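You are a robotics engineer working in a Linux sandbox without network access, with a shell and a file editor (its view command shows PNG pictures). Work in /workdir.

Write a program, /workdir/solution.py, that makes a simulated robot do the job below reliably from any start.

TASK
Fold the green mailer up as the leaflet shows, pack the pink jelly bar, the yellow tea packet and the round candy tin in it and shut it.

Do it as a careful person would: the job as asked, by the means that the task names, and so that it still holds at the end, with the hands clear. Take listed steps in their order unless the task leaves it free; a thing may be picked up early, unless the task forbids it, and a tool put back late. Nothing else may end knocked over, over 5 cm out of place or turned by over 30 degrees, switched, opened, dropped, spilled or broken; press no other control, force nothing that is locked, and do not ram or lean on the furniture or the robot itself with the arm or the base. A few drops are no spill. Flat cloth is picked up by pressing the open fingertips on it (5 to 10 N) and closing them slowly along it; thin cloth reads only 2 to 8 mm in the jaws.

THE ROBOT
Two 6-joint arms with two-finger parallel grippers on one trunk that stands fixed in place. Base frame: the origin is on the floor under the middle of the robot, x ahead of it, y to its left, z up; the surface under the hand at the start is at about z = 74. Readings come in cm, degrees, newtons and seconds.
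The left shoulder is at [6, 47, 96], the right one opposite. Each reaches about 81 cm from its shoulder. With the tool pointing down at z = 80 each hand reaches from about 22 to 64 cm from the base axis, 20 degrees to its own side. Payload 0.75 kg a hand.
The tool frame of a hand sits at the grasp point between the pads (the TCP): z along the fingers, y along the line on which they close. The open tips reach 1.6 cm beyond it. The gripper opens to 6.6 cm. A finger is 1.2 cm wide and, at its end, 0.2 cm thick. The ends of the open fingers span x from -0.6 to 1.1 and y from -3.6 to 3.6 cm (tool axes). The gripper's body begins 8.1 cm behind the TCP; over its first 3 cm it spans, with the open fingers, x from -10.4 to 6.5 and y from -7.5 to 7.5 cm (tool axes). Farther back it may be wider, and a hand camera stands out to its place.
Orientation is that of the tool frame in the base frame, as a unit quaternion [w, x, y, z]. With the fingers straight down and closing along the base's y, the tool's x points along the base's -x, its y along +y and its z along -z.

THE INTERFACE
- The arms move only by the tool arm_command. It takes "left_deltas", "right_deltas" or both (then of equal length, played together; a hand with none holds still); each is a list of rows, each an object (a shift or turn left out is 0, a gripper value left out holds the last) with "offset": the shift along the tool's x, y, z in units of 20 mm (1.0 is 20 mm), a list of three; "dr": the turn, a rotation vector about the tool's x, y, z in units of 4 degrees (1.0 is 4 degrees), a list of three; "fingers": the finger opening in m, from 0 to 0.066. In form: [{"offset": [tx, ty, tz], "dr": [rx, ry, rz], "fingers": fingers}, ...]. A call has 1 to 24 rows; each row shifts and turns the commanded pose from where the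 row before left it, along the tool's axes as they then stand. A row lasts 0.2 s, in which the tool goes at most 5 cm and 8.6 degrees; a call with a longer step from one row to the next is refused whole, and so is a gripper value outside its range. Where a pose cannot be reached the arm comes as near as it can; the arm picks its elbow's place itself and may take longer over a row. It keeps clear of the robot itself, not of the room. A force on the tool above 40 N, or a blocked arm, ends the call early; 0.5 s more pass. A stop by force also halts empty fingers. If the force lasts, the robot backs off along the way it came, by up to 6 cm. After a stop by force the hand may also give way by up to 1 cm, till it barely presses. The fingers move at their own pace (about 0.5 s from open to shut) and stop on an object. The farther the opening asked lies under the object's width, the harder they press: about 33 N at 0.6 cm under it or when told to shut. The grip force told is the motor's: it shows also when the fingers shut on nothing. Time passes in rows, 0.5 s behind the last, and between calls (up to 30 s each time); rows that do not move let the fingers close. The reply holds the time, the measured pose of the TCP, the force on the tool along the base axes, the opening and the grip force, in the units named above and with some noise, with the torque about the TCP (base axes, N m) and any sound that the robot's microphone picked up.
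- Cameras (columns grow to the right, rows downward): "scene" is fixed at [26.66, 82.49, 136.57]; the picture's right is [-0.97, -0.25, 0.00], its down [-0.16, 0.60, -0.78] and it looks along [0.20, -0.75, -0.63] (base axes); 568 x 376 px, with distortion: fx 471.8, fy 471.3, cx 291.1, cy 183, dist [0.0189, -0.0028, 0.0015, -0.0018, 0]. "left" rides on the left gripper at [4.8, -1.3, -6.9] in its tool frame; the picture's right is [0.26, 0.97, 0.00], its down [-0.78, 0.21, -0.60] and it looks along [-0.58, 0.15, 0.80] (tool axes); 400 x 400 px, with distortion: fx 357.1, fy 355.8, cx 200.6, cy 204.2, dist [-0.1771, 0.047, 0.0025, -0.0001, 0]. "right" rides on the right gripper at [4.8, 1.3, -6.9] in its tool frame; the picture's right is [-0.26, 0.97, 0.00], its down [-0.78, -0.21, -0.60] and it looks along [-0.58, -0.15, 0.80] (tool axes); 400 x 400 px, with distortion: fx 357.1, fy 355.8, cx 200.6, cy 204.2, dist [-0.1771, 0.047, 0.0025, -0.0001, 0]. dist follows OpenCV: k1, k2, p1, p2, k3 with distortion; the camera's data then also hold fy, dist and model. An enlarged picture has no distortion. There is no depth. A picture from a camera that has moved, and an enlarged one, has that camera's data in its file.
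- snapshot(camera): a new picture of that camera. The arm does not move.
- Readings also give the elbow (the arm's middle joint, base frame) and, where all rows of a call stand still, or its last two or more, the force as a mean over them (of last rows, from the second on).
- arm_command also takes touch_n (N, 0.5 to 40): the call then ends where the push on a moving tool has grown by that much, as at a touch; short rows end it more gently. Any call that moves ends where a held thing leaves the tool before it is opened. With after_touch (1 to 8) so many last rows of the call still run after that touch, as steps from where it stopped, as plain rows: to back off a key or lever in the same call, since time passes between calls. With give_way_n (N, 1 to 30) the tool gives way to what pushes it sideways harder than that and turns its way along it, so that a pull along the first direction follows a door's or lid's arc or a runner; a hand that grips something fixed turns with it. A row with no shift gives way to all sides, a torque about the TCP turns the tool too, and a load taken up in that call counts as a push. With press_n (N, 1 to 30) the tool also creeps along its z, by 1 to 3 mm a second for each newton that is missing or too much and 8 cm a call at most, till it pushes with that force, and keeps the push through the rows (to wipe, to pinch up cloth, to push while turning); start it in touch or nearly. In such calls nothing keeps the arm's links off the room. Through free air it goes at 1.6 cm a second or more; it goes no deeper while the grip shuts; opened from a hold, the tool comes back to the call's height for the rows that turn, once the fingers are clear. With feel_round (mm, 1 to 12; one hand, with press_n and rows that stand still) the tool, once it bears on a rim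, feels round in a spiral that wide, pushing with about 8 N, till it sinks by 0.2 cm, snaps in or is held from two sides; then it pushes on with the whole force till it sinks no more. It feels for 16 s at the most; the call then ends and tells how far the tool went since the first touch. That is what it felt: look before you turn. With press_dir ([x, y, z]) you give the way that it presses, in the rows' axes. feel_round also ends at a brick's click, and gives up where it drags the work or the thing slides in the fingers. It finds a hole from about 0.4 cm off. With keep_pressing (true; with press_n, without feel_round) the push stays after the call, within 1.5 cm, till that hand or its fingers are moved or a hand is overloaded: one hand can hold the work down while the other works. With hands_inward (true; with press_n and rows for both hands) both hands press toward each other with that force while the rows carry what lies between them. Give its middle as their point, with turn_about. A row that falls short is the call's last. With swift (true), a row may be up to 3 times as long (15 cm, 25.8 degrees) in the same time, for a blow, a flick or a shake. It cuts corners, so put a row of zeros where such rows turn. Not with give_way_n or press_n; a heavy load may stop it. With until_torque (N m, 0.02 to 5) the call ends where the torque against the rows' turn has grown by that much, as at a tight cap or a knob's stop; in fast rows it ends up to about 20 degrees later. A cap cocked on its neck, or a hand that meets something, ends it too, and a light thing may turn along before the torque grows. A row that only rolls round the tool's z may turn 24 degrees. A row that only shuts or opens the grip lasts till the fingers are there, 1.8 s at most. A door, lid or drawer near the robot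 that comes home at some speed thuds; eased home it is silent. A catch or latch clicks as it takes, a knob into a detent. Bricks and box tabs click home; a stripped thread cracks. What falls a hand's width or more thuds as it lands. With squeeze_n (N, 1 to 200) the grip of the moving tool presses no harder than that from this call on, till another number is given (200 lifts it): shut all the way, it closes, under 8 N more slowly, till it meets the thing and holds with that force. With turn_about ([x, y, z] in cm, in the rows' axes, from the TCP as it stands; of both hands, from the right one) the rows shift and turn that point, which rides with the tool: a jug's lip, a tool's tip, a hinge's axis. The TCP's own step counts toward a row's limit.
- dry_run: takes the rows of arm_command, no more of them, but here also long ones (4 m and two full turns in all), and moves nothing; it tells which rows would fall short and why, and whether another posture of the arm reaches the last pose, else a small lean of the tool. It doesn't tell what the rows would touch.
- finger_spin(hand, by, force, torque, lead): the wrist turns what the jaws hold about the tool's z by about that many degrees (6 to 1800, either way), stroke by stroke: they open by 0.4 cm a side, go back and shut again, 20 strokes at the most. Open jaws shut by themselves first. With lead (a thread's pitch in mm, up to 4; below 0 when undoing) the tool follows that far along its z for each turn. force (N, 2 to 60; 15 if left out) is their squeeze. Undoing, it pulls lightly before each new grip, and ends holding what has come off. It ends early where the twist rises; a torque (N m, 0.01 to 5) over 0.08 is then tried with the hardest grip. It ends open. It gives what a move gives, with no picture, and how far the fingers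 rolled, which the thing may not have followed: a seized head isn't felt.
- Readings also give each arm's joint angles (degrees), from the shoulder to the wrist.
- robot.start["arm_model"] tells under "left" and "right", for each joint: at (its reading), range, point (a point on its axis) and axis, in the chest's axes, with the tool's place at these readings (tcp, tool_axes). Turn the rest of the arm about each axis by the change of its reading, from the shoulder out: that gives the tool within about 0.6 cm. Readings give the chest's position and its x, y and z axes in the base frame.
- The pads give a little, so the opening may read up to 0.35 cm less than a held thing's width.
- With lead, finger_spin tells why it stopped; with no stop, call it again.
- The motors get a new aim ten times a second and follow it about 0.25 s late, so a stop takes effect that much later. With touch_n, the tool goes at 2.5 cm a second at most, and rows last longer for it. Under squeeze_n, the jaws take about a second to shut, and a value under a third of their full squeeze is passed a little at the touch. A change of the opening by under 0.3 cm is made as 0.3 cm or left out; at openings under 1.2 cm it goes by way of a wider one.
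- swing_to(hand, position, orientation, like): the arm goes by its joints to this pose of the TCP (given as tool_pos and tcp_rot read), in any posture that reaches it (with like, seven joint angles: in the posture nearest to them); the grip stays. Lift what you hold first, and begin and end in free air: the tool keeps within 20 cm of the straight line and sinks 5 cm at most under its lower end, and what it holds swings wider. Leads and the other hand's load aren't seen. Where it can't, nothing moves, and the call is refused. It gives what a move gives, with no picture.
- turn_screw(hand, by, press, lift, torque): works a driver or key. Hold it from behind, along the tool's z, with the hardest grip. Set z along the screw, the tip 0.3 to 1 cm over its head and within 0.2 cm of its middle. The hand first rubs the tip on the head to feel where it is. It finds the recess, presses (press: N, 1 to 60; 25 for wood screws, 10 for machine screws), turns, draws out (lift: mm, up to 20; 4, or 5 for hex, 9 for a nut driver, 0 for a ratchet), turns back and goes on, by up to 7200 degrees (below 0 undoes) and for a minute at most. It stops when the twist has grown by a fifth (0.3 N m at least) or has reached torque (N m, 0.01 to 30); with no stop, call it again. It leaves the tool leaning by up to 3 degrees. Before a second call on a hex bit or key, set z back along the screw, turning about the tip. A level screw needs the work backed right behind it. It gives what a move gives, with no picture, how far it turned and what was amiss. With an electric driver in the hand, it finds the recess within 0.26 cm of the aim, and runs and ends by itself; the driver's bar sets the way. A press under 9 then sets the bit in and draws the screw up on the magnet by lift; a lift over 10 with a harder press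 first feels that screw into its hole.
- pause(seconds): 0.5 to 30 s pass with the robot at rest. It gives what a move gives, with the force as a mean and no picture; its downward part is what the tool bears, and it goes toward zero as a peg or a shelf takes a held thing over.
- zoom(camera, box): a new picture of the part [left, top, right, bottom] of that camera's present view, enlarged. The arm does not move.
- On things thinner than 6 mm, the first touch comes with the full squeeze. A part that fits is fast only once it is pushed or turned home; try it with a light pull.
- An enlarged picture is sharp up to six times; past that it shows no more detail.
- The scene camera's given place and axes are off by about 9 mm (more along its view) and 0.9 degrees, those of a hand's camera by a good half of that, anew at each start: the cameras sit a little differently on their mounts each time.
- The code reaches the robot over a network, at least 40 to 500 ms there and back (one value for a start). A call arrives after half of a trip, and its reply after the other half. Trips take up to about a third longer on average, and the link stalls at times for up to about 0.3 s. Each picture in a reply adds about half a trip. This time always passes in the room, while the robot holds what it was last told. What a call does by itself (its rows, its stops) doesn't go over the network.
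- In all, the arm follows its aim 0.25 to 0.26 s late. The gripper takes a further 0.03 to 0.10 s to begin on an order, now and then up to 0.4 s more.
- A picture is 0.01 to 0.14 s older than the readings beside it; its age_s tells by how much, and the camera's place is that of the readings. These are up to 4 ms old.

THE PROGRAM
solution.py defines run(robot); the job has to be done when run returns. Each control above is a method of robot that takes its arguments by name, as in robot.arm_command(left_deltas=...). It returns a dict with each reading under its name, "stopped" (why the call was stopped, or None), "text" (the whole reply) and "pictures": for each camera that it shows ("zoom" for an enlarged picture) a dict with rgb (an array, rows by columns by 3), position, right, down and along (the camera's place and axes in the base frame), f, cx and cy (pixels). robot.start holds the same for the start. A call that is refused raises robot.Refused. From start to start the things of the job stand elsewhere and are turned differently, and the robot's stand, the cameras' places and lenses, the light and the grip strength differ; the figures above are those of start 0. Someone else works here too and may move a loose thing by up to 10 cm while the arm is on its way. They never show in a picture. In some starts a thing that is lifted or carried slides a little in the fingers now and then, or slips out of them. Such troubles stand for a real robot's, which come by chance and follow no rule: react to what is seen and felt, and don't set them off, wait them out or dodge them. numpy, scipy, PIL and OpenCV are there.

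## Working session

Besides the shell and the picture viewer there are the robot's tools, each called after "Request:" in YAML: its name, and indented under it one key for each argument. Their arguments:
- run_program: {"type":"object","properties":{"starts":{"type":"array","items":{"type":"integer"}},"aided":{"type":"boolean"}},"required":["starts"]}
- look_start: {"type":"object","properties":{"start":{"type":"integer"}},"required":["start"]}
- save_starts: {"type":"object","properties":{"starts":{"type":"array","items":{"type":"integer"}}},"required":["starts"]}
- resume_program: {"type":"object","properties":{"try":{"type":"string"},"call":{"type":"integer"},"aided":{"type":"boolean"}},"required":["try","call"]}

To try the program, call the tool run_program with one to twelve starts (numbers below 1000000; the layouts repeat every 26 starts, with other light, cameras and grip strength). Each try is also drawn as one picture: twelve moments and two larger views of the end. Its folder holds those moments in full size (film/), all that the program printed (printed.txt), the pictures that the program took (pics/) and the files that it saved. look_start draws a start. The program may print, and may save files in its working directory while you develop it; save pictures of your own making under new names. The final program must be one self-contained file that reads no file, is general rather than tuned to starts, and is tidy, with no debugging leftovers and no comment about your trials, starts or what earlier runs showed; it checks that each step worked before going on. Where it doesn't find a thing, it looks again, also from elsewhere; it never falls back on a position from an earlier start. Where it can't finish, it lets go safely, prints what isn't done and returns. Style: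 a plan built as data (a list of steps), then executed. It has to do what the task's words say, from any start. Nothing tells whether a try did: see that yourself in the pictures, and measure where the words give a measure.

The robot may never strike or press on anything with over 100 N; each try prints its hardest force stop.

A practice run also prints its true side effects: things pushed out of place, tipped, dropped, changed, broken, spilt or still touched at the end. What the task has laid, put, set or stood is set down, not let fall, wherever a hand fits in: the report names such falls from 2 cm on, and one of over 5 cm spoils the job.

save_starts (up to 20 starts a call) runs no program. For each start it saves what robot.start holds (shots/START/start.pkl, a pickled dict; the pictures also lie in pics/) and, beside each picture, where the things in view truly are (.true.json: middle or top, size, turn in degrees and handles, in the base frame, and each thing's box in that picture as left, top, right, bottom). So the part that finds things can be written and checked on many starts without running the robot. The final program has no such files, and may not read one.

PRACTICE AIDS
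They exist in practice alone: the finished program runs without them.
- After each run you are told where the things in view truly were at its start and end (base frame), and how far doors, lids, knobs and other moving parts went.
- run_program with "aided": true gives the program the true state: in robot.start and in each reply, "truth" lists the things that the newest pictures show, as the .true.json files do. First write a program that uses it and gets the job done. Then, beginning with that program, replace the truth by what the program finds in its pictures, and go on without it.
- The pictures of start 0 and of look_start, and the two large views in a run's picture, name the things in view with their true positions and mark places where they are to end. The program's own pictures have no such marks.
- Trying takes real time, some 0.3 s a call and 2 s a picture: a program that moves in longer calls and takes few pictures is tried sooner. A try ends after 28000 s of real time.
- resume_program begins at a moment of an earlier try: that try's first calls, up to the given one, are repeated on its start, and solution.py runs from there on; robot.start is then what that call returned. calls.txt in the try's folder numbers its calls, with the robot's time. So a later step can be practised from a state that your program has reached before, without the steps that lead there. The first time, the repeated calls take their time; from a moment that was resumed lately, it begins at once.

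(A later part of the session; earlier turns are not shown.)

```bash
cd /workdir && cat src/cell.py src/ops.py src/x_10.py
```

```text
# A key is one pose of a hand in the mailer's frame: the place of a fingertip (finger -1 or 1; 0 is midway between
# them), the hand's roll and lean, the opening, and the force with which the tip pushes.
POINT, ROLL, LEAN, OPENING, FINGER, PUSH = slice(0, 3), 3, slice(4, 6), 6, 7, slice(8, 11)
OPEN = 6.6


def key(point, roll=0, lean=(0, 0), opening=0, finger=0, push=(0, 0, 0)):
    return np.array([*point, roll, *lean, opening, finger, *push], float)


def moved(k, shift=(0, 0, 0), push=(0, 0, 0), opening=None):
    return key(k[POINT] + shift, k[ROLL], k[LEAN], k[OPENING] if opening is None else opening, k[FINGER], push)


def mirror(k, side):
    return k * [1, side, 1, side, 1, side, 1, side, 1, side, 1]


def key_pose(k):
    R = tool_axes(k[ROLL], k[LEAN])
    return frame(R, k[POINT] - R @ (TIP + [0, k[FINGER] * k[OPENING] / 2, 0]))


def set_on(k, level, force=0):
    """The key raised or lowered till the fingers bear on this level."""
    lowest = apply(key_pose(k), np.vstack(hand_hulls("left", k[OPENING])[:2]))[:, 2].min()
    return moved(k, (0, 0, level - lowest), (0, 0, -force))


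def between(a, b, step, turn):
    count = int(max(np.linalg.norm(b[POINT] - a[POINT]) / step, gap(key_pose(a), key_pose(b))[1] / turn,
                    abs(b[ROLL] - a[ROLL]) / turn, abs(b[OPENING] - a[OPENING]) / 1.6,
                    np.abs(b[PUSH] - a[PUSH]).max() / 6)) + 1
    return [a + (b - a) * (k + 1) / count for k in range(count)]


def standing(place):
    """The mailer's frame for a place on the table (x, y, heading)."""
    return frame(rz(np.radians(place[2])), (*place[:2], TABLE_Z))


def other(hand):
    return HANDS[hand == "left"]


class Cell:
    """Both arms, what is known of the things on the table, and moves among them."""

    HOME = {"left": frame(tool_axes(0), (28, 42, 100)), "right": frame(tool_axes(0), (28, -30, 100))}

    def __init__(self, robot):
        self.robot = robot
        self.arms = Arms(robot)
        self.box = np.eye(4)
        self.folds = {}
        self.things = {}
        self.keys = {}
        self.leaflet_x = 59.0

    def obstacles(self, hand):
        frames = panel_frames(self.folds, self.box)
        arm = self.arms[other(hand)]
        elbow, wrist, pose = arm.kin.links(arm.q + arm.offset)
        forearm = np.linspace(wrist, elbow, 12)[:, None] + 4 * np.vstack([np.eye(3), -np.eye(3)])
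        body = apply(pose, hand_shape(arm.hand, round(arm.opening))[2])
        return np.vstack([apply(frames[name], points) for name, points in CARD_POINTS.items()]
                         + [body, forearm.reshape(-1, 3), *self.things.values()])

    def clearance(self, hand, pose, opening, cloud):
        planes, corners, _ = hand_shape(hand, round(2 * opening) / 2)
        local = apply(inverse(pose), cloud)
        local = local[(np.abs(local - [-2.5, 0, -9]) < [13, 11, 14]).all(axis=1)]
        x, _, z = apply(pose, corners).T
        gaps = [3.0, z.min() - TABLE_Z, (self.leaflet_x + 0.3 * (z - TABLE_Z) - x).min()]
        if len(local):
            gaps += [(local @ part[:, :3].T + part[:, 3]).max(axis=1).min() for part in planes]
        return min(gaps)

    def route(self, hand, goal, opening):
        """Joint paths through free air from where the hand is to a pose: away, across, and in."""
        arm, cloud = self.arms[hand], self.obstacles(hand)
        ends = [arm.q + arm.offset, arm.kin.solve(goal)]
        if not arm.allows(ends[1], opening):
            raise Trouble(f"the {hand} hand does not reach")
        openings = [arm.opening, opening]

        def stretch(a, b):
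            fine = [arm.kin.pose(a + (b - a) * t) for t in np.linspace(0, 1, 5)]
            count = int(4 * max(max(d / 3.8, t / 7.6) for d, t in map(gap, fine, fine[1:]))) + 1
            return list(np.linspace(a, b, count + 1)[1:])

        def free(a, b, widths, margins):
            count = 2 * len(stretch(a, b))
            for t in np.random.default_rng(0).permutation(count) + 1:
                q = a + (b - a) * t / count
                margin = margins[0] + (margins[1] - margins[0]) * t / count
                if any(not arm.allows(q, w) or self.clearance(hand, arm.kin.pose(q), w, cloud) < margin for w in widths):
                    return False
            return True

        gates = []
        for q, width in zip(ends, openings):
            pose = arm.kin.pose(q)
            near = min(self.clearance(hand, pose, width, cloud) - 0.3, 1.2)
            inward = unit((arm.kin.shoulder - pose[:3, 3]) * [1, 1, 0])
            shifts = [UP * up - pose[:3, 2] * back + inward * pull
                      for up, back, pull in product((0, 2.5, 6, 11, 17), (0, 3, 8), (0, 6))]
            tries = [(np.linalg.norm(s), arm.kin.solve(frame(pose[:3, :3], pose[:3, 3] + s))) for s in shifts]
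            gates.append([(cost, gate) for cost, gate in tries
                          if arm.allows(gate, width) and free(q, gate, [width], (min(near, 0.3), 1.2))])
        pairs = sorted(product(*gates), key=lambda pair: pair[0][0] + pair[1][0])
        for middle in ([], [arm.kin.solve(self.HOME[hand])]):
            for (_, first), (_, last) in pairs:
                stops = [first, *middle, last]
                if all(free(a, b, set(openings), (1.2, 1.2)) for a, b in zip(stops, stops[1:])):
                    away = stretch(ends[0], first) if first is not ends[0] else []
                    across = sum((stretch(a, b) for a, b in zip(stops, stops[1:])), [])
                    path = away + across + stretch(last, ends[1])
                    return [arm.kin.pose(q) for q in path], [openings[0]] * len(away) + [opening]
        raise Trouble(f"the {hand} hand finds no free way")

    def reach(self, hand, pose, opening):
        path, openings = self.route(hand, pose, opening)
        self.arms.play({hand: path}, {hand: openings}, free=True)

    def travel(self, hand, k):
        self.reach(hand, self.box @ key_pose(k), k[OPENING])
        self.keys[hand] = k

    def park(self, hand, opening=OPEN):
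        self.reach(hand, self.HOME[hand], opening)

    def follow(self, hand, keys, step=1.5, turn=7.5, grip=None, rest=False, **options):
        """Move from the hand's last key through these, pushing as they say."""
        rows = []
        for k in keys:
            rows += between(self.keys[hand], k, step, turn)
            self.keys[hand] = k
        self.arms.play({hand: [self.box @ key_pose(k) for k in rows]},
                       {hand: [k[OPENING] for k in rows] if grip is None else grip},
                       {hand: [(apply(self.box, k[POINT]), self.box[:3, :3] @ k[PUSH]) for k in rows]}, rest, **options)

    def play(self, moves):
        for hand, keys, options in moves:
            if options is None:
                self.travel(hand, keys[0])
            else:
                self.follow(hand, keys, **options)

    def room(self, moves, places, detail=False):
        """For each place of the mailer (x, y, heading), the least room (cm) that these moves would have."""
        turn = np.radians(places[:, 2])
        axes = np.stack([np.cos(turn), -np.sin(turn), np.sin(turn), np.cos(turn)], axis=1).reshape(-1, 2, 2)

        def placed(points):
            x, y = (axes @ points[:, :2].T + places[:, :2, None]).transpose(1, 0, 2)
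            return x, y, points[:, 2] + TABLE_Z

        def off_board(x, y, z):
            u, v = (np.abs(row[0] * x + row[1] * y + row[3]) for row in inverse(self.board)[:2])
            return np.maximum(np.maximum(u - 6, v - 12.5), z - TABLE_Z - 3).min(axis=1)

        frames = panel_frames(self.folds)
        x, y, z = placed(np.vstack([apply(frames[name], np.insert(PANELS[name][3], 2, 0, axis=1)) for name in NAMES]))
        rooms = {'card-body': np.maximum(x - 17.5, z - 84).min(axis=1), 'card-leaflet': (self.leaflet_x + 0.3 * (z - TABLE_Z) - x).min(axis=1) + 1,
                 'card-board': off_board(x, y, z) - 0.5, 'edge': places[:, 0] - self.table_x - 3}
        for hand in HANDS:
            arm = self.arms[hand]
            keys = np.array([k for mover, ks, _ in moves if mover == hand for k in ks])
            if not len(keys):
                continue
            poses = [key_pose(k) for k in keys]
            x, y, z = placed(np.array([pose[:3, 3] - pose[:3, 2] * arm.kin.wrist for pose in poses]))
            reach = np.sqrt((x - arm.kin.shoulder[0]) ** 2 + (y - arm.kin.shoulder[1]) ** 2 + (z - arm.kin.shoulder[2]) ** 2)
            rooms[hand + '-reach'] = (arm.kin.upper + arm.kin.fore - 1 - reach.max(axis=1)) / 1.5
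            points = np.vstack([apply(pose, hand_shape(hand, round(k[OPENING]))[1]) for pose, k in zip(poses, keys)])
            x, y, z = placed(points[points[:, 2] < 14])
            rooms[hand + '-body'] = np.maximum(x - 18.4, z - 84.4).min(axis=1)
            rooms[hand + '-leaflet'] = (self.leaflet_x + 0.3 * (z - TABLE_Z) - x).min(axis=1)
            rooms[hand + '-board'] = off_board(x, y, z)
            pressing = keys[keys[:, PUSH][:, 2] < 0]
            if len(pressing):
                rooms[hand + '-edge'] = placed(pressing[:, POINT])[0].min(axis=1) - self.table_x + 1
        return rooms if detail else np.min(list(rooms.values()), axis=0)

    def place(self):
        return np.array([*self.box[:2, 3], np.degrees(np.arctan2(self.box[1, 0], self.box[0, 0]))])

    def slide(self, place):
        """Press the flat blank with a fingertip of each hand and draw it to a place."""
        start = self.place()
        places = np.linspace(start, place, int(np.linalg.norm((place - start) / [1.2, 1.2, 4])) + 2)
        for step in places[1:-1]:
            x = apply(standing((0, 0, step[2])), np.vstack(list(CARD_POINTS.values())))[:, 0]
            step[0] = min(max(step[0], 17.5 - x.min()), self.leaflet_x + 0.3 - x.max())
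        paths = {}
        for hand, side, lean in (("left", 1, 10), ("right", -1, 30)):
            arm = self.arms[hand]
            for x, y in ((0, 11), (3, 11), (8, 10), (0, 17), (15, 6)):
                k = set_on(key((0, 0, 0), 0, (5, side * lean)), CARD)
                points = np.array([apply(standing(step), (x, side * y, 0)) for step in places])
                points += 0.03 * (points - points[0])
                poses = [frame(p=point) @ key_pose(k) for point in points]
                if points[:, 0].min() > self.table_x + 1.5 and all(arm.allows(arm.kin.solve(pose), 0) for pose in poses):
                    paths[hand] = poses, points
                    break
            else:
                raise Trouble(f"the {hand} hand finds no place to draw the mailer by")
        for hand, (poses, _) in paths.items():
            self.reach(hand, frame(p=2 * UP) @ poses[0], 0)
        hands = list(paths)

        def go(rows, forces):
            self.arms.play(rows, None, {hand: [(apply(pose, TIP), force) for pose, force in zip(rows[hand], forces[hand])]
                                        for hand in hands}, rest=False)

        go({hand: [frame(p=UP) @ paths[hand][0][0]] + [paths[hand][0][0]] * 4 for hand in hands},
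           {hand: np.outer((0, 0, 5, 9, 9), -UP) for hand in hands})
        rows = {hand: paths[hand][0][1:] for hand in hands}
        pulls = {hand: [4 * unit(step + 1e-6) - 9 * UP for step in np.diff(paths[hand][1], axis=0)] for hand in hands}
        for _ in range(3):
            go(rows, pulls)
            misses = {hand: (apply(paths[hand][0][-1], TIP) - apply(self.arms[hand].true, TIP)) * [1, 1, 0] for hand in hands}
            if max(map(np.linalg.norm, misses.values())) < 0.4:
                break
            rows = {hand: [frame(p=misses[hand]) @ rows[hand][-1]] * 3 for hand in hands}
            pulls = {hand: pulls[hand][-1:] * 3 for hand in hands}
        go({hand: [frame(p=up * UP) @ self.arms[hand].true for up in (0, 0, 1, 2)] for hand in hands},
           {hand: np.outer((6, 0, 0, 0), -UP) for hand in hands})
        self.box = standing(place)

    def stage(self, moves, headings=(-40, 10)):
        """Bring the mailer to where these moves have room."""
        places = np.array(list(product(np.arange(29, 45, 0.7), range(4, 28), range(headings[0], headings[1] + 1, 5))), float)
        rooms = self.room(moves, places)
        wanted = min(rooms.max(), 2.5)
        for attempt in range(5):
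            if self.room(moves, self.place()[None])[0] > min(wanted - 0.5, 1.2) - 0.15 * attempt:
                return
            effort = np.linalg.norm((places - self.place()) / [1, 1, 5], axis=1)
            self.slide(places[np.argmax(np.minimum(rooms, wanted) - 0.03 * effort)])
            self.look()
        raise Trouble("the mailer does not come to a place with room")


# A move is (hand, keys, options). With options None the hand travels through free air to its one key.
def cos(a):
    return np.cos(np.radians(a))


def sin(a):
    return np.sin(np.radians(a))


def to(hand, k):
    return hand, [k], None


def along(hand, keys, **options):
    return hand, list(keys), options


def holding(hand, k, force, moves):
    """These moves, while a fingertip presses the card down."""
    k = set_on(k, CARD, force)
    return [to(hand, moved(k, 2 * UP)), along(hand, [moved(k), k], step=0.8, rest=True), *moves,
            along(hand, [moved(k), moved(k, 2.2 * UP)], step=1.0)]


def lift_edge(hand, edge, outward, radius, top, force, roll, finger, drift=1.0):
    """Catch a cut edge that lies on the table with a fingertip, and carry it up round its crease.
    The fingertip shoves the blank along a little meanwhile, which keeps it pressed to the edge."""
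    outward = np.array([*outward, 0.0])

    def at(angle, out=0.0, push=0, down=0):
        radial = outward * cos(angle) + UP * sin(angle)
        point = np.array([*edge, 0]) + (radius + out) * radial - outward * (radius + drift * min(angle / 30, 1))
        return key(point, roll, 8 * outward[:2], OPEN, finger, -radial * push - UP * down)

    return [to(hand, moved(at(0, 0.9), 1.5 * UP)),
            along(hand, [at(0, 0.9, 0, 3), at(0, 0, 2, 3), at(0, -0.2, force, 3)], step=0.5),
            along(hand, [at(angle, -0.2, force) for angle in np.arange(0, 31, 5)]),
            along(hand, [at(angle, -0.2, force) for angle in np.arange(35, top + 1, 5)]),
            along(hand, [at(top, 0.8), moved(at(top, 0.8), outward * radius * (1 - cos(top)))])]


def on_wall(end, radius, angle, y, off=0.0):
    """A point by the front (end -1) or back (end 1) wall, off cm outside its plane."""
    return end * (5.15 + radius * cos(angle) + off * sin(angle)), y, CARD / 2 + radius * sin(angle) - off * cos(angle)


def lift_front(force=7):
    return lift_edge('left', (-10.75, 2.2), (-1, 0), 5.6, 65, force, -90, -1)


def crease_front():
    def at(radius, angle, tilt, opening):
        return key(on_wall(-1, radius, angle, 4), -90, (-6, tilt), opening, -1)

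    return [to('left', at(6.5, 12, 0, OPEN)),
            along('left', [at(5, 12, 0, OPEN), at(4.4, 28, 0, OPEN), at(4, 55, 6, OPEN), at(4, 90, 15, 5)], step=1.2),
            *[along('left', [at(4.2, a, 25, 3.5) for a in angles_], step=1.2) for angles_ in ((104, 119, 134, 149), (157, 164), (168, 174))],
            along('left', [at(4.5, 130, 25, 3.5), at(5, 95, 25, 3.5), at(8, 80, 25, 3.5)], step=2)]


def lid_key(a, y=5.3):
    return key(on_wall(1, 11, a, y), max(30 - a * 1.1, -95), (-27 + min(a, 60) * 0.45, 47 + min(a, 60) * 0.15), OPEN, 1)


def raise_back():
    at = lid_key
    return [to('left', moved(at(0, 13), 1.5 * UP)),
            along('left', [at(0.3, 13), at(0, 9), at(0, 7.4), at(3)], step=0.8),
            along('left', [at(a) for a in (8, 18, 32, 48, 63, 75, 86)], step=2),
            along('left', [at(a) for a in (70, 50, 30)], step=3)]


def crease_back():
    at = lid_key
    return [along('left', [at(a) for a in range(50, 111, 15)], step=2),
            along('left', [at(a) for a in (122, 134, 146)], step=2),
            along('left', [at(a) for a in (125, 105, 85, 68)] + [at(68, 16)], step=3)]


HOLD_FRONT = key((3.5, -2.5, 0), 90, (-5, -42))
HOLD_BACK = key((-1.5, -5, 0), 90, (0, -40))
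HOLD_STRIP = key((2, -15.3, 0), 0, (0, -30))
def front_key(angle, out=0.0, push=0, down=0, y=-6.3, drift=0.3):
    radial = np.array([-cos(angle), 0, sin(angle)])
    k = set_on(key((-5.15 + drift * min(angle / 30, 1), y, 0), 90, (-3, -28), OPEN, 1), 0)
    return moved(k, (5.9 + out) * radial, -radial * push - UP * down)


def crease_front():
    def at(radius, angle, back, opening):
        return key(on_wall(-1, radius, angle, -5), 90, (back, -36), opening, 1)

    return [to('right', at(7, 12, -3, OPEN)),
            along('right', [at(5.4, 14, -3, OPEN), at(4.6, 32, -8, OPEN), at(4.2, 55, -10, OPEN), at(4.2, 90, -8, 5)], step=1.2),
            *[along('right', [at(4.4, a, -6, 3.5) for a in angles_], step=1.2) for angles_ in ((104, 119, 134, 149), (157, 164), (168, 173))],
            along('right', [at(4.7, 130, -6, 3.5), at(5.2, 95, -6, 3.5), at(8, 80, -6, 3.5)], step=2)]


def run(robot):
    c = Lab(robot, 6)
    c.leaflet_x = 59
    at = front_key
    H = key((3, -4.5, 0), 0, (12, 32))
    M = holding('left', H, 17, [along('right', [at(a, 0.8) for a in (0, 30, 65)])] + crease_front())
    for _ in range(4):
        if np.abs((c.place() - (33.0, 20, 17)) / (0.7, 1.5, 4)).max() < 1: break
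        c.slide((33.0, 20, 17)); c.look()
    say(c.place(), {k: round(float(v[0]), 1) for k, v in c.room(M, c.place()[None], True).items() if v[0] < 3})
    c.travel('right', moved(at(0, 0.8), 1.3 * UP))
    c.play(M[:2]); c.look()
    for F, D, top in ((5, 3, 15), (7, 3, 15), (7, 1, 15), (7, 5, 15), (7, 3, 65)):
        if LOCAL and top < 20: continue
        c.look()
        say('trial', F, D)
        c.play([to('right', moved(at(0, 0.8), 1.3 * UP)),
                along('right', [at(0, 0.8, 0, D), at(0, 0, 2, D), at(0, 0, F, D), at(0, 0, F, D)], step=0.5),
                along('right', [at(a, 0, F) for a in range(0, 16, 5)])])
        if top > 15:
            c.play([along('right', [at(a, 0, F) for a in range(20, 36, 5)]), along('right', [at(a, 0, F) for a in range(40, top + 1, 5)])])
        c.play([along('right', [at(top, 1.2), at(max(top - 25, 15), 2)])])
        if c.folds['front'] > 18: break
    else: return
    c.play(M[-1:])
    c.look()
    c.play(holding('left', key((3.7, 3, 0), 0, (15, 32)), 15, crease_front()))
    c.zoom()
```

```bash
cd /workdir && cat src/arm.py src/model.py src/motion.py src/dev.py
```

```text
from functools import lru_cache
from itertools import combinations, product

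import cv2
import numpy as np
from scipy.spatial import ConvexHull
from scipy.spatial.transform import Rotation

HANDS = ("left", "right")
TABLE_Z = 74.0
UP = np.array([0.0, 0.0, 1.0])


def unit(v):
    v = np.asarray(v, float)
    return v / np.linalg.norm(v)


def rot(vector):
    return cv2.Rodrigues(np.asarray(vector, float))[0]


def rotvec(matrix):
    return Rotation.from_matrix(matrix).as_rotvec()


def rx(a):
    c, s = np.cos(a), np.sin(a)
    return np.array([[1, 0, 0], [0, c, -s], [0, s, c]])


def ry(a):
    c, s = np.cos(a), np.sin(a)
    return np.array([[c, 0, s], [0, 1, 0], [-s, 0, c]])


def rz(a):
    c, s = np.cos(a), np.sin(a)
    return np.array([[c, -s, 0], [s, c, 0], [0, 0, 1]])


def frame(R=np.eye(3), p=(0, 0, 0)):
    T = np.eye(4)
    T[:3, :3], T[:3, 3] = R, p
    return T


def inverse(T):
    return frame(T[:3, :3].T, -T[:3, :3].T @ T[:3, 3])


def apply(T, points):
    return np.asarray(points, float) @ T[:3, :3].T + T[:3, 3]


def blend(A, B, t):
    turn = rotvec(A[:3, :3].T @ B[:3, :3])
    return frame(A[:3, :3] @ rot(turn * t), A[:3, 3] + (B[:3, 3] - A[:3, 3]) * t)


def gap(A, B):
    """Distance (cm) and angle (degrees) between two poses."""
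    cosine = (np.trace(A[:3, :3].T @ B[:3, :3]) - 1) / 2
    return np.linalg.norm(A[:3, 3] - B[:3, 3]), np.degrees(np.arccos(np.clip(cosine, -1, 1)))


class Kinematics:
    """One arm's joints (radians), in the sense of the right arm; the left arm is its mirror image."""

    FLANGE = ry(np.pi / 2)
    STIFFNESS = np.array([150, 265, 227, 30, 37, 10.4])

    def __init__(self, hand, start):
        model = start["arm_model"][hand]
        points = np.array(model["point"])
        self.sense = np.array([-1, 1, 1, -1, 1, -1] if hand == "left" else [1] * 6)
        self.shoulder = points[1] + np.round(start["chest position"], 1)
        upper = points[3] - points[1]
        self.upper = np.linalg.norm(upper)
        self.kink = np.arctan2(np.hypot(*upper[:2]), upper[2]) - np.radians(model["at"][1])
        self.fore = np.linalg.norm(points[5] - points[3])
        self.wrist = np.linalg.norm(np.array(model["tcp"]) - points[5])
        self.limits = np.radians(np.delete(model["range"], 2, axis=0))

    def joints(self, reading):
        return np.radians(np.delete(reading, 2)) * self.sense

    def links(self, q):
        """The elbow, the wrist's centre and the tool's pose."""
        base = rz(q[0])
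        elbow = self.shoulder + base @ ry(q[1] + self.kink) @ UP * self.upper
        fore = base @ ry(q[1] + q[2] - np.pi / 2)
        wrist = elbow + fore[:, 0] * self.fore
        hand = fore @ rx(q[3]) @ ry(q[4]) @ rx(q[5])
        return elbow, wrist, frame(hand @ self.FLANGE, wrist + hand[:, 0] * self.wrist)

    def pose(self, q):
        return self.links(q)[2]

    def give(self, q, point, force):
        """How far the soft joints' aims must lie ahead for the tool to push with this force at this point."""
        local = apply(inverse(self.pose(q)), point)
        levers = np.array([apply(self.pose(q + 1e-4 * step), local) - point for step in np.eye(6)]) / 1e-4
        return levers @ force / 100 / self.STIFFNESS

    def solve(self, T):
        """The joints for a pose of the tool (elbow up, wrist bent down), or None out of reach."""
        w = T[:3, 3] - T[:3, 2] * self.wrist - self.shoulder
        reach = np.linalg.norm(w)
        if not 15 < reach < self.upper + self.fore - 0.05:
            return None
        inner = np.arccos((self.upper ** 2 + reach ** 2 - self.fore ** 2) / (2 * self.upper * reach))
        bend = np.arccos((reach ** 2 - self.upper ** 2 - self.fore ** 2) / (2 * self.upper * self.fore))
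        q0 = np.arctan2(w[1], w[0])
        q1 = np.arctan2(np.hypot(w[0], w[1]), w[2]) - inner - self.kink
        q2 = bend + self.kink
        M = (rz(q0) @ ry(q1 + q2 - np.pi / 2)).T @ T[:3, :3] @ self.FLANGE.T
        return np.array([q0, q1, q2, np.arctan2(M[1, 0], -M[2, 0]), np.arccos(np.clip(M[0, 0], -1, 1)),
                         np.arctan2(M[0, 1], M[0, 2])])


# The mailer's frame: origin on the table under the middle of its floor, x toward the lid, y to the left.
CARD = 0.3


def mirrored(half):
    return half + [(x, -y) for x, y in reversed(half)]


def mailer_panels():
    """name -> (parent, a point of the crease, the direction away from it, outline) in the flat blank."""
    notch = [(-10.95 + np.cos(a), np.sin(a)) for a in np.linspace(np.pi / 2, 0.2, 5)]
    corner = [(23.9 + 2 * np.cos(a), 4.7 + 2 * np.sin(a)) for a in np.linspace(0, np.pi / 2, 6)]
    ear = [(5.35, 8.0), (10.55, 8.0), (10.4, 10.2), (8.95, 12.5), (5.75, 12.5), (5.35, 12.1)]
    wing = [(11.15, 7.2), (20.0, 7.2), (18.3, 11.85), (15.2, 11.85), (13.6, 10.85), (12.3, 9.7), (11.5, 8.5)]
    panels = {
        "floor": (None, (0, 0), (0, 0), mirrored([(5.15, 8.33), (-5.15, 8.33)])),
        "front": ("floor", (-5.15, 0), (-1, 0), mirrored([(-5.15, 8.0), (-10.95, 8.0)] + notch)),
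        "back": ("floor", (5.15, 0), (1, 0), mirrored([(10.95, 8.0), (5.15, 8.0)])),
        "lid": ("back", (10.95, 0), (1, 0), mirrored([(20.8, 7.2), (10.95, 7.2)])),
        "flap": ("lid", (20.8, 0), (1, 0), mirrored(corner + [(20.8, 6.7)])),
    }
    for side, s in (("left", 1), ("right", -1)):
        for name, parent, crease, outline in (
                ("front ear", "front", 8.0, [(-x, y) for x, y in ear]),
                ("back ear", "back", 8.0, ear),
                ("wing", "lid", 7.2, wing),
                ("outer", "floor", 8.33, [(-5.2, 8.33), (5.2, 8.33), (5.2, 14.13), (-5.2, 14.13)]),
                ("top", side + " outer", 14.13, [(-4.8, 14.13), (4.8, 14.13), (4.8, 14.79), (-4.8, 14.79)]),
                ("inner", side + " top", 14.79, [(-4.8, 14.79), (4.8, 14.79), (4.5, 20.25), (-4.5, 20.25)])):
            panels[f"{side} {name}"] = (parent, (0, s * crease), (0, s), [(x, s * y) for x, y in outline])
    return panels


PANELS = mailer_panels()
NAMES = list(PANELS)
SLOTS = [[(x, s * y) for x, y in ((-1.05, 7.3), (1.05, 7.3), (1.05, 7.75), (-1.05, 7.75))] for s in (1, -1)]
GRID, GRID_ORIGIN = 40, np.array([-12.0, -22.0])


def panel_chart():
    """The flat blank as a raster of panel numbers (-1: no card)."""
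    chart = np.full((44 * GRID, 40 * GRID), -1, np.int16)
    shapes = [(PANELS[name][3], k) for k, name in enumerate(NAMES)] + [(slot, -1) for slot in SLOTS]
    for outline, number in shapes:
        cv2.fillPoly(chart, [np.round((np.array(outline) - GRID_ORIGIN) * GRID).astype(np.int32)], number)
    return chart


CHART = panel_chart()


def panel_at(xy):
    cell = np.round((np.nan_to_num(xy) - GRID_ORIGIN) * GRID)
    return CHART[np.clip(cell[..., 1], 0, CHART.shape[0] - 1).astype(int), np.clip(cell[..., 0], 0, CHART.shape[1] - 1).astype(int)]


def edge_samples(spacing=0.35):
    """Points on the blank's cut edges: panel number, place, outward direction."""
    found = []
    for outline, number in [(PANELS[name][3], k) for k, name in enumerate(NAMES)] + [(slot, 0) for slot in SLOTS]:
        corners = np.array(outline)
        for a, b in zip(corners, np.roll(corners, -1, axis=0)):
            count = int(round(np.linalg.norm(b - a) / spacing))
            for t in (np.arange(count) + 0.5) / max(count, 1):
                point, normal = a + (b - a) * t, unit([b[1] - a[1], a[0] - b[0]])
                for outward in (normal, -normal):
                    if panel_at(point + 0.07 * outward) < 0 and panel_at(point - 0.07 * outward) == number:
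                        found.append([number, *point, *outward])
    found = np.array(found)
    return found[:, 0].astype(int), found[:, 1:3], found[:, 3:5]


EDGE_PANEL, EDGE_POINT, EDGE_OUT = edge_samples()


def panel_frames(folds, base=np.eye(4)):
    """For each panel, the transform from the flat blank to its place with these folds (degrees)."""
    frames = {"floor": base}
    for name, (parent, crease, away, _) in PANELS.items():
        if parent:
            R = rot(np.array([away[1], -away[0], 0.0]) * np.radians(folds.get(name, 0.0)))
            pivot = np.array([*crease, CARD / 2])
            frames[name] = frames[parent] @ frame(R, pivot - R @ pivot)
    return frames


def cast(frames, origin, rays):
    """For each ray: how far (in ray lengths) it goes before it meets card, and whether that is a green face."""
    depth, green = np.full(len(rays), np.inf), np.zeros(len(rays), bool)
    for number, name in enumerate(NAMES):
        T = frames[name]
        o, d = T[:3, :3].T @ (origin - T[:3, 3]), rays @ T[:3, :3]
        rise = np.where(np.abs(d[:, 2]) < 1e-6, 1e-6, d[:, 2])
        levels = np.linspace(CARD, 0, 4) if o[2] > CARD / 2 else np.linspace(0, CARD, 4)
        for k, level in enumerate(levels):
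            t = (level - o[2]) / rise
            hit = (t > 0) & (t < depth) & (panel_at(o[:2] + t[:, None] * d[:, :2]) == number)
            depth[hit], green[hit] = t[hit], k == 0
    return depth, green


def cuboid(x, y, z):
    return np.array([[a, b, c] for a in x for b in y for c in z], float)


TIP = np.array([0.25, 0.0, 1.78])


def hand_hulls(hand, opening):
    """The gripper as convex parts (corner points in the tool's frame)."""
    half = opening / 2
    sections = [(1.78, (-0.35, 0.85), (0.0, 0.2)), (-3.6, (-2.3, 2.0), (0.4, 2.45)), (-5.3, (-2.9, 2.6), (0.55, 2.55)),
                (-7.0, (-1.9, 1.9), (0.6, 2.55))]
    finger = np.vstack([cuboid(x, (half + y[0], half + y[1]), [z]) for z, x, y in sections])
    side = -1.4 if hand == "left" else 1.4
    return [finger, finger * [1, -1, 1], cuboid((-2, 2), (-7.5, 7.5), (-6.9, -9.5)),
            cuboid((-3.6, 3.3), (-3, 3), (-8.3, -20)), cuboid((2, 6.5), (side - 1.2, side + 1.2), (-6.5, -8.8)),
            np.vstack([cuboid([x], (-2.2, 2.2), [z]) for x, z in ((-10.2, -8.1), (-11.7, -10.6), (-7.5, -13), (-3.6, -12.5), (-6.3, -10))])]


def hull_planes(points):
    return np.unique(ConvexHull(points).equations.round(4), axis=0)


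def wire(points, spacing=1.0):
    """Points along the edges of a convex body."""
    edges = {tuple(sorted(pair)) for face in ConvexHull(points).simplices for pair in combinations(face, 2)}
    return np.vstack([np.linspace(points[a], points[b], int(np.linalg.norm(points[a] - points[b]) / spacing) + 2)
                      for a, b in edges])


@lru_cache(None)
def hand_shape(hand, opening):
    """The gripper's parts as planes, its corners, and points on its edges."""
    hulls = hand_hulls(hand, opening)
    return [hull_planes(hull) for hull in hulls], np.vstack(hulls), np.vstack([wire(hull, 1.5) for hull in hulls])


def card_points(spacing=0.8):
    grid = np.stack(np.meshgrid(np.arange(-11, 26, spacing), np.arange(-21, 21, spacing)), axis=-1).reshape(-1, 2)
    flat = np.vstack([grid, EDGE_POINT[::2] - 0.1 * EDGE_OUT[::2]])
    return {name: np.insert(flat[panel_at(flat) == k], 2, CARD / 2, axis=1) for k, name in enumerate(NAMES)}


CARD_POINTS = card_points()


class Trouble(Exception):
    """A step did not work and cannot be repeated."""


class Stopped(Trouble):
    """A move was cut short."""


def off_body(hand, pose, opening, margin=0.0):
    x, _, z = apply(pose, hand_shape(hand, np.ceil(opening))[2]).T
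    return not np.any((x < 17.8 + margin) & (z < 83.8 + margin))


class Arm:
    """Keeps track of one arm's commanded pose and aims past each joint's friction and sag."""

    def __init__(self, hand, start):
        self.hand = hand
        self.kin = Kinematics(hand, start)
        self.trim = np.zeros((2, 6))
        self.way = np.zeros(6)
        self.offset = np.zeros(6)
        self.read(start)
        self.aim = self.pose.copy()
        self.opening = 6.6
        self.goal = None

    def read(self, reply):
        w, x, y, z = reply[self.hand + "_tcp_rot"]
        self.pose = frame(Rotation.from_quat([x, y, z, w]).as_matrix(), reply[self.hand + "_tool_pos"])
        self.q = self.kin.joints(reply[self.hand + "_joint angles"])
        solved = self.kin.solve(self.pose)
        if solved is not None and np.abs(solved - self.q).max() < np.radians(0.4):
            self.q = (self.q + 2 * solved) / 3
        self.width = reply[self.hand + "_gripper_width"]
        self.force = np.array(reply[self.hand + "_force"])

    @property
    def true(self):
        return self.kin.pose(self.q + self.offset)

    def solve(self, pose):
        q = self.kin.solve(pose)
        return None if q is None else q - self.offset

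    def allows(self, q, opening):
        """Whether the robot takes an aim for these true joint angles: in range and clear of its own body."""
        if q is None or np.abs(q[[3, 5]] - self.offset[[3, 5]]).max() > np.radians(170) or q[4] > np.radians(120):
            return False
        return off_body(self.hand, self.kin.pose(q - self.offset), opening, 0.6)

    def lead(self, q, way):
        """How far the command must lie ahead of the joints for them to move this way (0: to rest)."""
        reach = np.hypot(*(self.kin.links(q)[1] - self.kin.shoulder)[:2])
        rising = np.radians([0.2, -0.15, 0.12, 0.2, 0.2, 0.2]) + self.trim[0]
        falling = np.radians([-0.18, -0.1 - 0.044 * reach, -0.7, -0.18, -0.33, -0.22]) + self.trim[1]
        return (rising + falling) / 2 + way * (rising - falling) / 2

    def commands(self, last, path, rest):
        """Commanded poses that make the joints follow a path of joint angles."""
        aims = []
        for q in path:
            step = q - last
            moving = np.abs(step) > np.radians(0.03)
            self.way = np.where(moving, np.sign(step), self.way)
            last = np.where(moving, q, last)
            aims.append(self.kin.pose(q + self.lead(q, self.way)))
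        if rest:
            aims += [aims[-1]] * 2 + [self.kin.pose(path[-1] + self.lead(path[-1], 0.4 * self.way))]
        return aims

    def learn(self, start, goal):
        """After a move through free air: take over part of what the joints have missed."""
        for j in np.flatnonzero(np.abs(self.q - start) > np.radians(0.15)):
            miss = np.clip(goal[j] - self.q[j], -0.006, 0.006)
            self.trim[0 if self.way[j] > 0 else 1, j] += 0.3 * miss
        self.trim = np.clip(self.trim, -0.01, 0.01)

    def row(self, aim, opening):
        shift = self.aim[:3, :3].T @ (aim[:3, 3] - self.aim[:3, 3])
        turn = np.degrees(rotvec(self.aim[:3, :3].T @ aim[:3, :3]))
        self.aim = aim
        return {"offset": (shift / 2).tolist(), "dr": (turn / 4).tolist(), "fingers": float(opening) / 100}


class Arms:
    """Plays paths of tool poses, as the motors read them, on one or both arms."""

    def __init__(self, robot):
        self.robot = robot
        self.arm = {hand: Arm(hand, robot.start) for hand in HANDS}
        self.text = ""

    def __getitem__(self, hand):
        return self.arm[hand]

    def take(self, reply):
        for arm in self.arm.values():
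            arm.read(reply)
        self.text += reply["text"]
        return reply

    def swing(self, hand, pose):
        """Go by the joints; this also sets the commanded pose to a known value."""
        x, y, z, w = Rotation.from_matrix(pose[:3, :3]).as_quat()
        arm = self.arm[hand]
        like = np.insert(np.degrees(arm.kin.solve(pose)) * arm.kin.sense, 2, 0.0)
        self.take(self.robot.swing_to(hand=hand, position=pose[:3, 3].tolist(), orientation=[w, x, y, z],
                                      like=like.tolist()))
        arm.aim, arm.goal = pose.copy(), None

    def play(self, paths, openings=None, pushes=None, rest=True, free=False, **options):
        """Each path has one pose a row; openings (cm) are one value or one a row."""
        count = max(len(path) for path in paths.values())
        aims, grips, joints, before = {}, {}, {}, {}
        for hand, path in paths.items():
            arm = self.arm[hand]
            joints[hand] = [arm.solve(pose) for pose in list(path) + [path[-1]] * (count - len(path))]
            if any(q is None for q in joints[hand]):
                raise Trouble(f"the {hand} hand does not reach")
            for k, (point, force) in enumerate((pushes or {}).get(hand, [])):
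                if np.any(force):
                    joints[hand][k] = joints[hand][k] + arm.kin.give(joints[hand][k] + arm.offset, point, force)
            joints[hand][len(path):] = [joints[hand][len(path) - 1]] * (count - len(path))
            before[hand] = arm.q if arm.goal is None else arm.goal
            arm.goal = joints[hand][-1]
            aims[hand] = arm.commands(before[hand], joints[hand], rest)
            grip = list(np.atleast_1d((openings or {}).get(hand, arm.opening)))
            grips[hand] = grip + [grip[-1]] * (len(aims[hand]) - len(grip))
            if not all(off_body(hand, aim, width) for aim, width in zip(aims[hand], grips[hand])):
                arm.goal = None
                raise Trouble(f"the {hand} hand would meet the robot")
            arm.opening = grip[-1]
        rows = {hand: [] for hand in paths}
        for k in range(len(next(iter(aims.values())))):
            starts = {hand: self.arm[hand].aim for hand in paths}
            parts = int(max(max(d / 4.8, a / 8.3) for d, a in (gap(starts[h], aims[h][k]) for h in paths))) + 1
            for part in range(1, parts + 1):
                for hand in paths:
                    rows[hand].append(self.arm[hand].row(blend(starts[hand], aims[hand][k], part / parts), grips[hand][k]))
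        total = len(next(iter(rows.values())))
        for chunk in np.array_split(np.arange(total), (total + 23) // 24):
            deltas = {hand + "_deltas": [rows[hand][k] for k in chunk] for hand in paths}
            reply = self.take(self.robot.arm_command(**deltas, **options))
            if reply["stopped"] or "out of reach" in reply["text"]:
                for hand in paths:
                    self.arm[hand].aim, self.arm[hand].goal = self.arm[hand].pose.copy(), None
                raise Stopped(reply["stopped"] or "a hand fell short")
        if free:
            for hand in paths:
                self.arm[hand].learn(before[hand], joints[hand][-1])
        return reply


def line(A, B, step=3.0, turn=7.0):
    """Poses from A (left out) to B, at most step cm and turn degrees apart."""
    distance, angle = gap(A, B)
    count = int(max(distance / step, angle / turn)) + 1
    return [blend(A, B, (k + 1) / count) for k in range(count)]


def tool_axes(roll, lean=(0, 0)):
    """Fingers down with the hand's camera looking along the bearing roll (degrees); lean then moves
    the wrist over by so many degrees toward x and y."""
    return rot(np.radians([-lean[1], lean[0], 0])) @ rz(np.radians(roll)) @ np.diag([-1.0, 1.0, -1.0])


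import pickle, sys
LOG = []
LOCAL = False


class Spy:
    """Development only: records every call."""
    def __init__(self, robot):
        self.r = robot
        self.start = robot.start
        self.Refused = robot.Refused
        self.last = robot.start
        self.n = 0

    def __getattr__(self, name):
        def call(**kw):
            r = getattr(self.r, name)(**kw)
            self.n += 1
            if name != 'dry_run': self.last = r
            if LOCAL: return r
            with open('text.txt', 'a') as f: print('---', self.n, name, {k: (len(v) if k.endswith('deltas') else v) for k, v in kw.items()}, r.get('stopped'), '\n' + r['text'], file=f)
            return r
        return call


def truth_box(truth):
    th = {t['name']: t for t in truth}
    m = th['green mailer']
    a = np.radians(m['yaw'] + 90)
    return frame(rz(a), [m['centre'][0], m['centre'][1], TABLE_Z])


def angles(truth):
    return {t['name'][13:]: t['now'] for t in truth if 'now' in t}


def say(*a):
    with open('log.txt', 'a') as f:
        print(*a, file=f)


def fine_box(truth):
    P = []; Q = []
    ref = {'back wall': (5.15, 0), 'front wall': (-5.15, 0)}
    for n, s in (('left', 1), ('right', -1)):
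        ref.update({n + ' outer wall': (0, s * 8.33)})
    for t in truth:
        if t['name'][13:] in ref: P.append(ref[t['name'][13:]]); Q.append(t['pivot'][:2])
    if len(P) < 3:
        return truth_box(truth)
    P = np.array(P); Q = np.array(Q); p = P - P.mean(0); q = Q - Q.mean(0)
    a = np.arctan2((p[:, 0] * q[:, 1] - p[:, 1] * q[:, 0]).sum(), (p * q).sum())
    return frame(rz(a), [*(Q.mean(0) - rz(a)[:2, :2] @ P.mean(0)), 74])


def brief(truth):
    m = [t for t in truth if t['name'] == 'green mailer']
    s = ' '.join(''.join(w[0] for w in k.split()) + f'={v:.0f}' for k, v in sorted(angles(truth).items()) if abs(v) >= 1)
    return (f"{m[0]['centre']} {m[0]['yaw']} t{m[0]['tilt']} " if m else '') + s


def zoom_at(robot, cam, p, size):
    d = np.array(p) - cam['position']; z = d @ cam['along']
    u = cam['cx'] + cam['f'] * d @ cam['right'] / z; v = cam['cy'] + cam['f'] * d @ cam['down'] / z
    w = size / 2 * cam['f'] / z
    return robot.zoom(camera='scene', box=[int(max(u - w, 0)), int(max(v - w * .66, 0)), int(min(u + w, 568)), int(min(v + w * .66, 376))])


TRUTHNAME = {'front wall': 'front', 'back wall': 'back', 'lid': 'lid', 'flap': 'flap', 'tuck flap': 'flap'}
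for s_ in ('left', 'right'):
    TRUTHNAME.update({s_ + ' front ear': s_ + ' front ear', s_ + ' back ear': s_ + ' back ear', s_ + ' lid wing': s_ + ' wing', s_ + ' outer wall': s_ + ' outer', s_ + ' wall top': s_ + ' top', s_ + ' inner wall': s_ + ' inner'})


class Lab(Cell):
    """Development only: uses the true state, logs, and saves its state for resuming."""
    OFFSETS = {6: ([-0.2, -0.6, 0.6, 0.3, -0.2, 1.9], [-0.1, -0.3, 0.4, 1, -0.6, 2.3]),
               1: ([-0.2, 0.8, -1.1, 0.7, 1.4, -2.0], [-1.6, -0.3, 0.1, 4.8, 0.4, 2.4])}

    def __init__(self, robot, start, resume=None):
        np.set_printoptions(precision=2, suppress=True, linewidth=200)
        super().__init__(Spy(robot)); A = self.arms
        self.states = {}
        self.board, self.table_x, self.leaflet_x = frame(rz(np.radians(-78)), (38.3, -24, 74)), 20, 59
        if resume and not LOCAL:
            self.states = pickle.load(open(f'/workdir/runs/{resume[0]}/state.pkl', 'rb'))
            self.cam, self.box, arms, self.keys, *rest = self.states[resume[1]]
            if rest: self.folds = rest[0]
            self.robot.n = resume[1]
            for h in HANDS:
                A[h].aim, A[h].way, A[h].trim, A[h].opening, A[h].offset, A[h].goal = arms[h]
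        else:
            self.cam = {k: v for k, v in robot.start['pictures']['scene'].items() if k != 'rgb'}
            if LOCAL: start = None
            for h, o in zip(HANDS, self.OFFSETS.get(start, ([0] * 6, [0] * 6))): A[h].offset = np.radians(o)
            for h in HANDS: A.swing(h, frame(A[h].pose[:3, :3], A[h].pose[:3, 3] + [0, 0, 1.0]))
            self.look()

    def save(self):
        A = self.arms
        if LOCAL: return
        self.states[self.robot.n] = (self.cam, self.box, {h: (A[h].aim.copy(), A[h].way.copy(), A[h].trim.copy(), A[h].opening, A[h].offset, A[h].goal) for h in HANDS}, dict(self.keys), dict(self.folds))
        pickle.dump(self.states, open('state.pkl', 'wb'))

    def look(self):
        t = self.robot.last['truth']
        self.box = fine_box(t); self.folds.update({TRUTHNAME[k]: v for k, v in angles(t).items()})

    def log(self, h, tag=''):
        r = self.robot.last; self.folds.update({TRUTHNAME[k]: v for k, v in angles(r['truth']).items()}); self.save()
        w = self.arms[h].width / 2; T = inverse(self.box) @ self.arms[h].true; f = self.keys[h][FINGER] if h in self.keys else 0
        say(self.robot.n, r['time'], tag, h[0], apply(T, TIP + [0, f * w, 0]), f'w{2*w:.2f}/{r[h + "_gripper_force"]:.0f}', np.round(self.box[:3, :3].T @ self.arms[h].force).astype(int), brief(r['truth']), r.get('touch', ''), 'CLICK' if 'click' in r['text'] else '')
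        if LOCAL: self.robot.r.snap(f'{self.robot.n} {tag}')

    def zoom(self, p=(0, 0, 3), size=35):
        r = zoom_at(self.robot, self.cam, apply(self.box, p), size); self.save()
        return r

    def follow(self, hand, keys, *a, **kw):
        tag = sys._getframe(1).f_code.co_name
        try: super().follow(hand, keys, *a, **kw)
        except Stopped as e: tag += ' STOP'
        self.log(hand, tag)

    def travel(self, hand, k):
        super().travel(hand, k); self.log(hand, 'to')

    def park(self, hand, *a):
        super().park(hand, *a); self.log(hand, 'park')

    def slide(self, place):
        say('slide', self.place(), '->', place); super().slide(np.array(place, float)); self.log('left', 'slid')

    def do(self, moves, **kw):
        self.look(); self.stage(moves, **kw); self.play(moves); self.look()
```

Request:
run_program:
  starts: [6]
  aided: true

```text
start 6: the program ran to its end; ended at 87 s after 43 calls; force stops 0; side effects: none; picture: runs/028_start6/film.png
truly, at the start (base frame, cm): green mailer middle [32.1, 3.1, 74.1], turned -98.0 degrees; pink jelly bar middle [38.9, -23.8, 75.8], turned -78.0 degrees; green mailer inside top [32.5, 3.0, 74.3], turned -98.0 degrees; yellow tea packet middle [46.3, -22.3, 75.8], turned -78.0 degrees; round candy tin middle [30.6, -25.5, 75.8], turned -78.0 degrees; preserves board middle [38.3, -24.0, 74.4], turned -78.0 degrees; green mailer back wall middle [40.1, 2.0, 74.1], turned to -0.0 degrees (shut 90.0, open 0.0); green mailer left back ear middle [41.3, 12.1, 74.1], turned to 0.0 degrees (shut 90.0, open 0.0); green mailer front wall middle [24.2, 4.2, 74.1], turned to -0.0 degrees (shut 90.0, open 0.0); green mailer left outer wall middle [33.6, 14.2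, 74.1], turned to -0.0 degrees (shut 90.0, open 0.0); green mailer right inner wall middle [29.7, -14.4, 74.1], turned to -0.0 degrees (shut 90.0, open 0.0); green mailer right back ear middle [38.5, -8.1, 74.1], turned to 0.0 degrees (shut 90.0, open 0.0); green mailer right outer wall middle [30.6, -8.1, 74.1], turned to -0.0 degrees (shut 90.0, open 0.0); green mailer lid middle [47.9, 0.9, 74.1], turned to -0.0 degrees (shut 90.0, open 0.0); green mailer left wall top middle [34.1, 17.4, 74.1], turned to -0.0 degrees (shut 90.0, open 0.0); green mailer left front ear middle [25.7, 14.3, 74.1], turned to -0.0 degrees (shut 90.0, open 0.0)
truly, at the end (base frame, cm): green mailer middle [35.5, 19.9, 74.2], turned -73.0 degrees; green mailer inside top [35.9, 20.0, 74.3], turned -73.0 degrees; yellow tea packet middle [46.3, -22.3, 75.8], turned -78.0 degrees; green mailer back wall middle [43.2, 22.2, 74.2], turned to 0.0 degrees (shut 90.0, open 0.0); green mailer right front ear middle [32.6, 8.4, 76.8], turned to -9.7 degrees (shut 90.0, open 0.0); green mailer left back ear middle [40.2, 32.0, 74.2], turned to 0.5 degrees (shut 90.0, open 0.0); green mailer front wall middle [30.0, 18.3, 77.0], turned to 78.6 degrees (shut 90.0, open 0.0); green mailer left outer wall middle [32.3, 30.7, 74.2], turned to 0.2 degrees (shut 90.0, open 0.0); green mailer right outer wall middle [38.7, 9.1, 74.2], turned to 0.1 degrees (shut 90.0, open 0.0); green mailer left wall top middle [31.4, 33.8, 74.2], turned to -0.1 degrees (shut 90.0, open 0.0); green mailer left front ear middle [26.8, 28.0, 76.8], turned to -9.7 degrees (shut 90.0, open 0.0); green mailer lid middle [50.8, 24.4, 74.2], turned to -0.0 degrees (shut 90.0, open 0.0); green mailer left lid wing middle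 [48.2, 33.4, 74.2], turned to 0.2 degrees (shut 90.0, open 0.0); green mailer right wall top middle [39.6, 6.0, 74.2], turned to 0.4 degrees (shut 90.0, open 0.0); green mailer left inner wall middle [30.5, 36.8, 74.2], turned to -0.0 degrees (shut 90.0, open 0.0); green mailer right back ear middle [46.0, 12.3, 74.2], turned to 0.4 degrees (shut 90.0, open 0.0)
truly, parts that move: green mailer back wall turns from 90 (shut) to 0 (open) degrees: -0 at the start, -0 to 1.7 on the way, 0 at the end; green mailer left back ear turns from 90 (shut) to 0 (open) degrees: 0 at the start, 0 to 0.5 on the way, 0.5 at the end; green mailer front wall turns from 90 (shut) to 0 (open) degrees: -0 at the start, -0 to 146.3 on the way, 78.6 at the end; green mailer left outer wall turns from 90 (shut) to 0 (open) degrees: -0 at the start, -0 to 0.9 on the way, 0.2 at the end; green mailer right inner wall turns from 90 (shut) to 0 (open) degrees: -0 at the start, -0 to -0 on the way, -0 at the end; green mailer right back ear turns from 90 (shut) to 0 (open) degrees: 0 at the start, 0 to 0.4 on the way, 0.4 at the end; green mailer right outer wall turns from 90 (shut) to 0 (open) degrees: -0 at the start, -0 to 0.4 on the way, 0.1 at the end; green mailer lid turns from 90 (shut) to 0 (open) degrees: -0 at the start, -0.2 to -0 on the way, -0 at the end
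```

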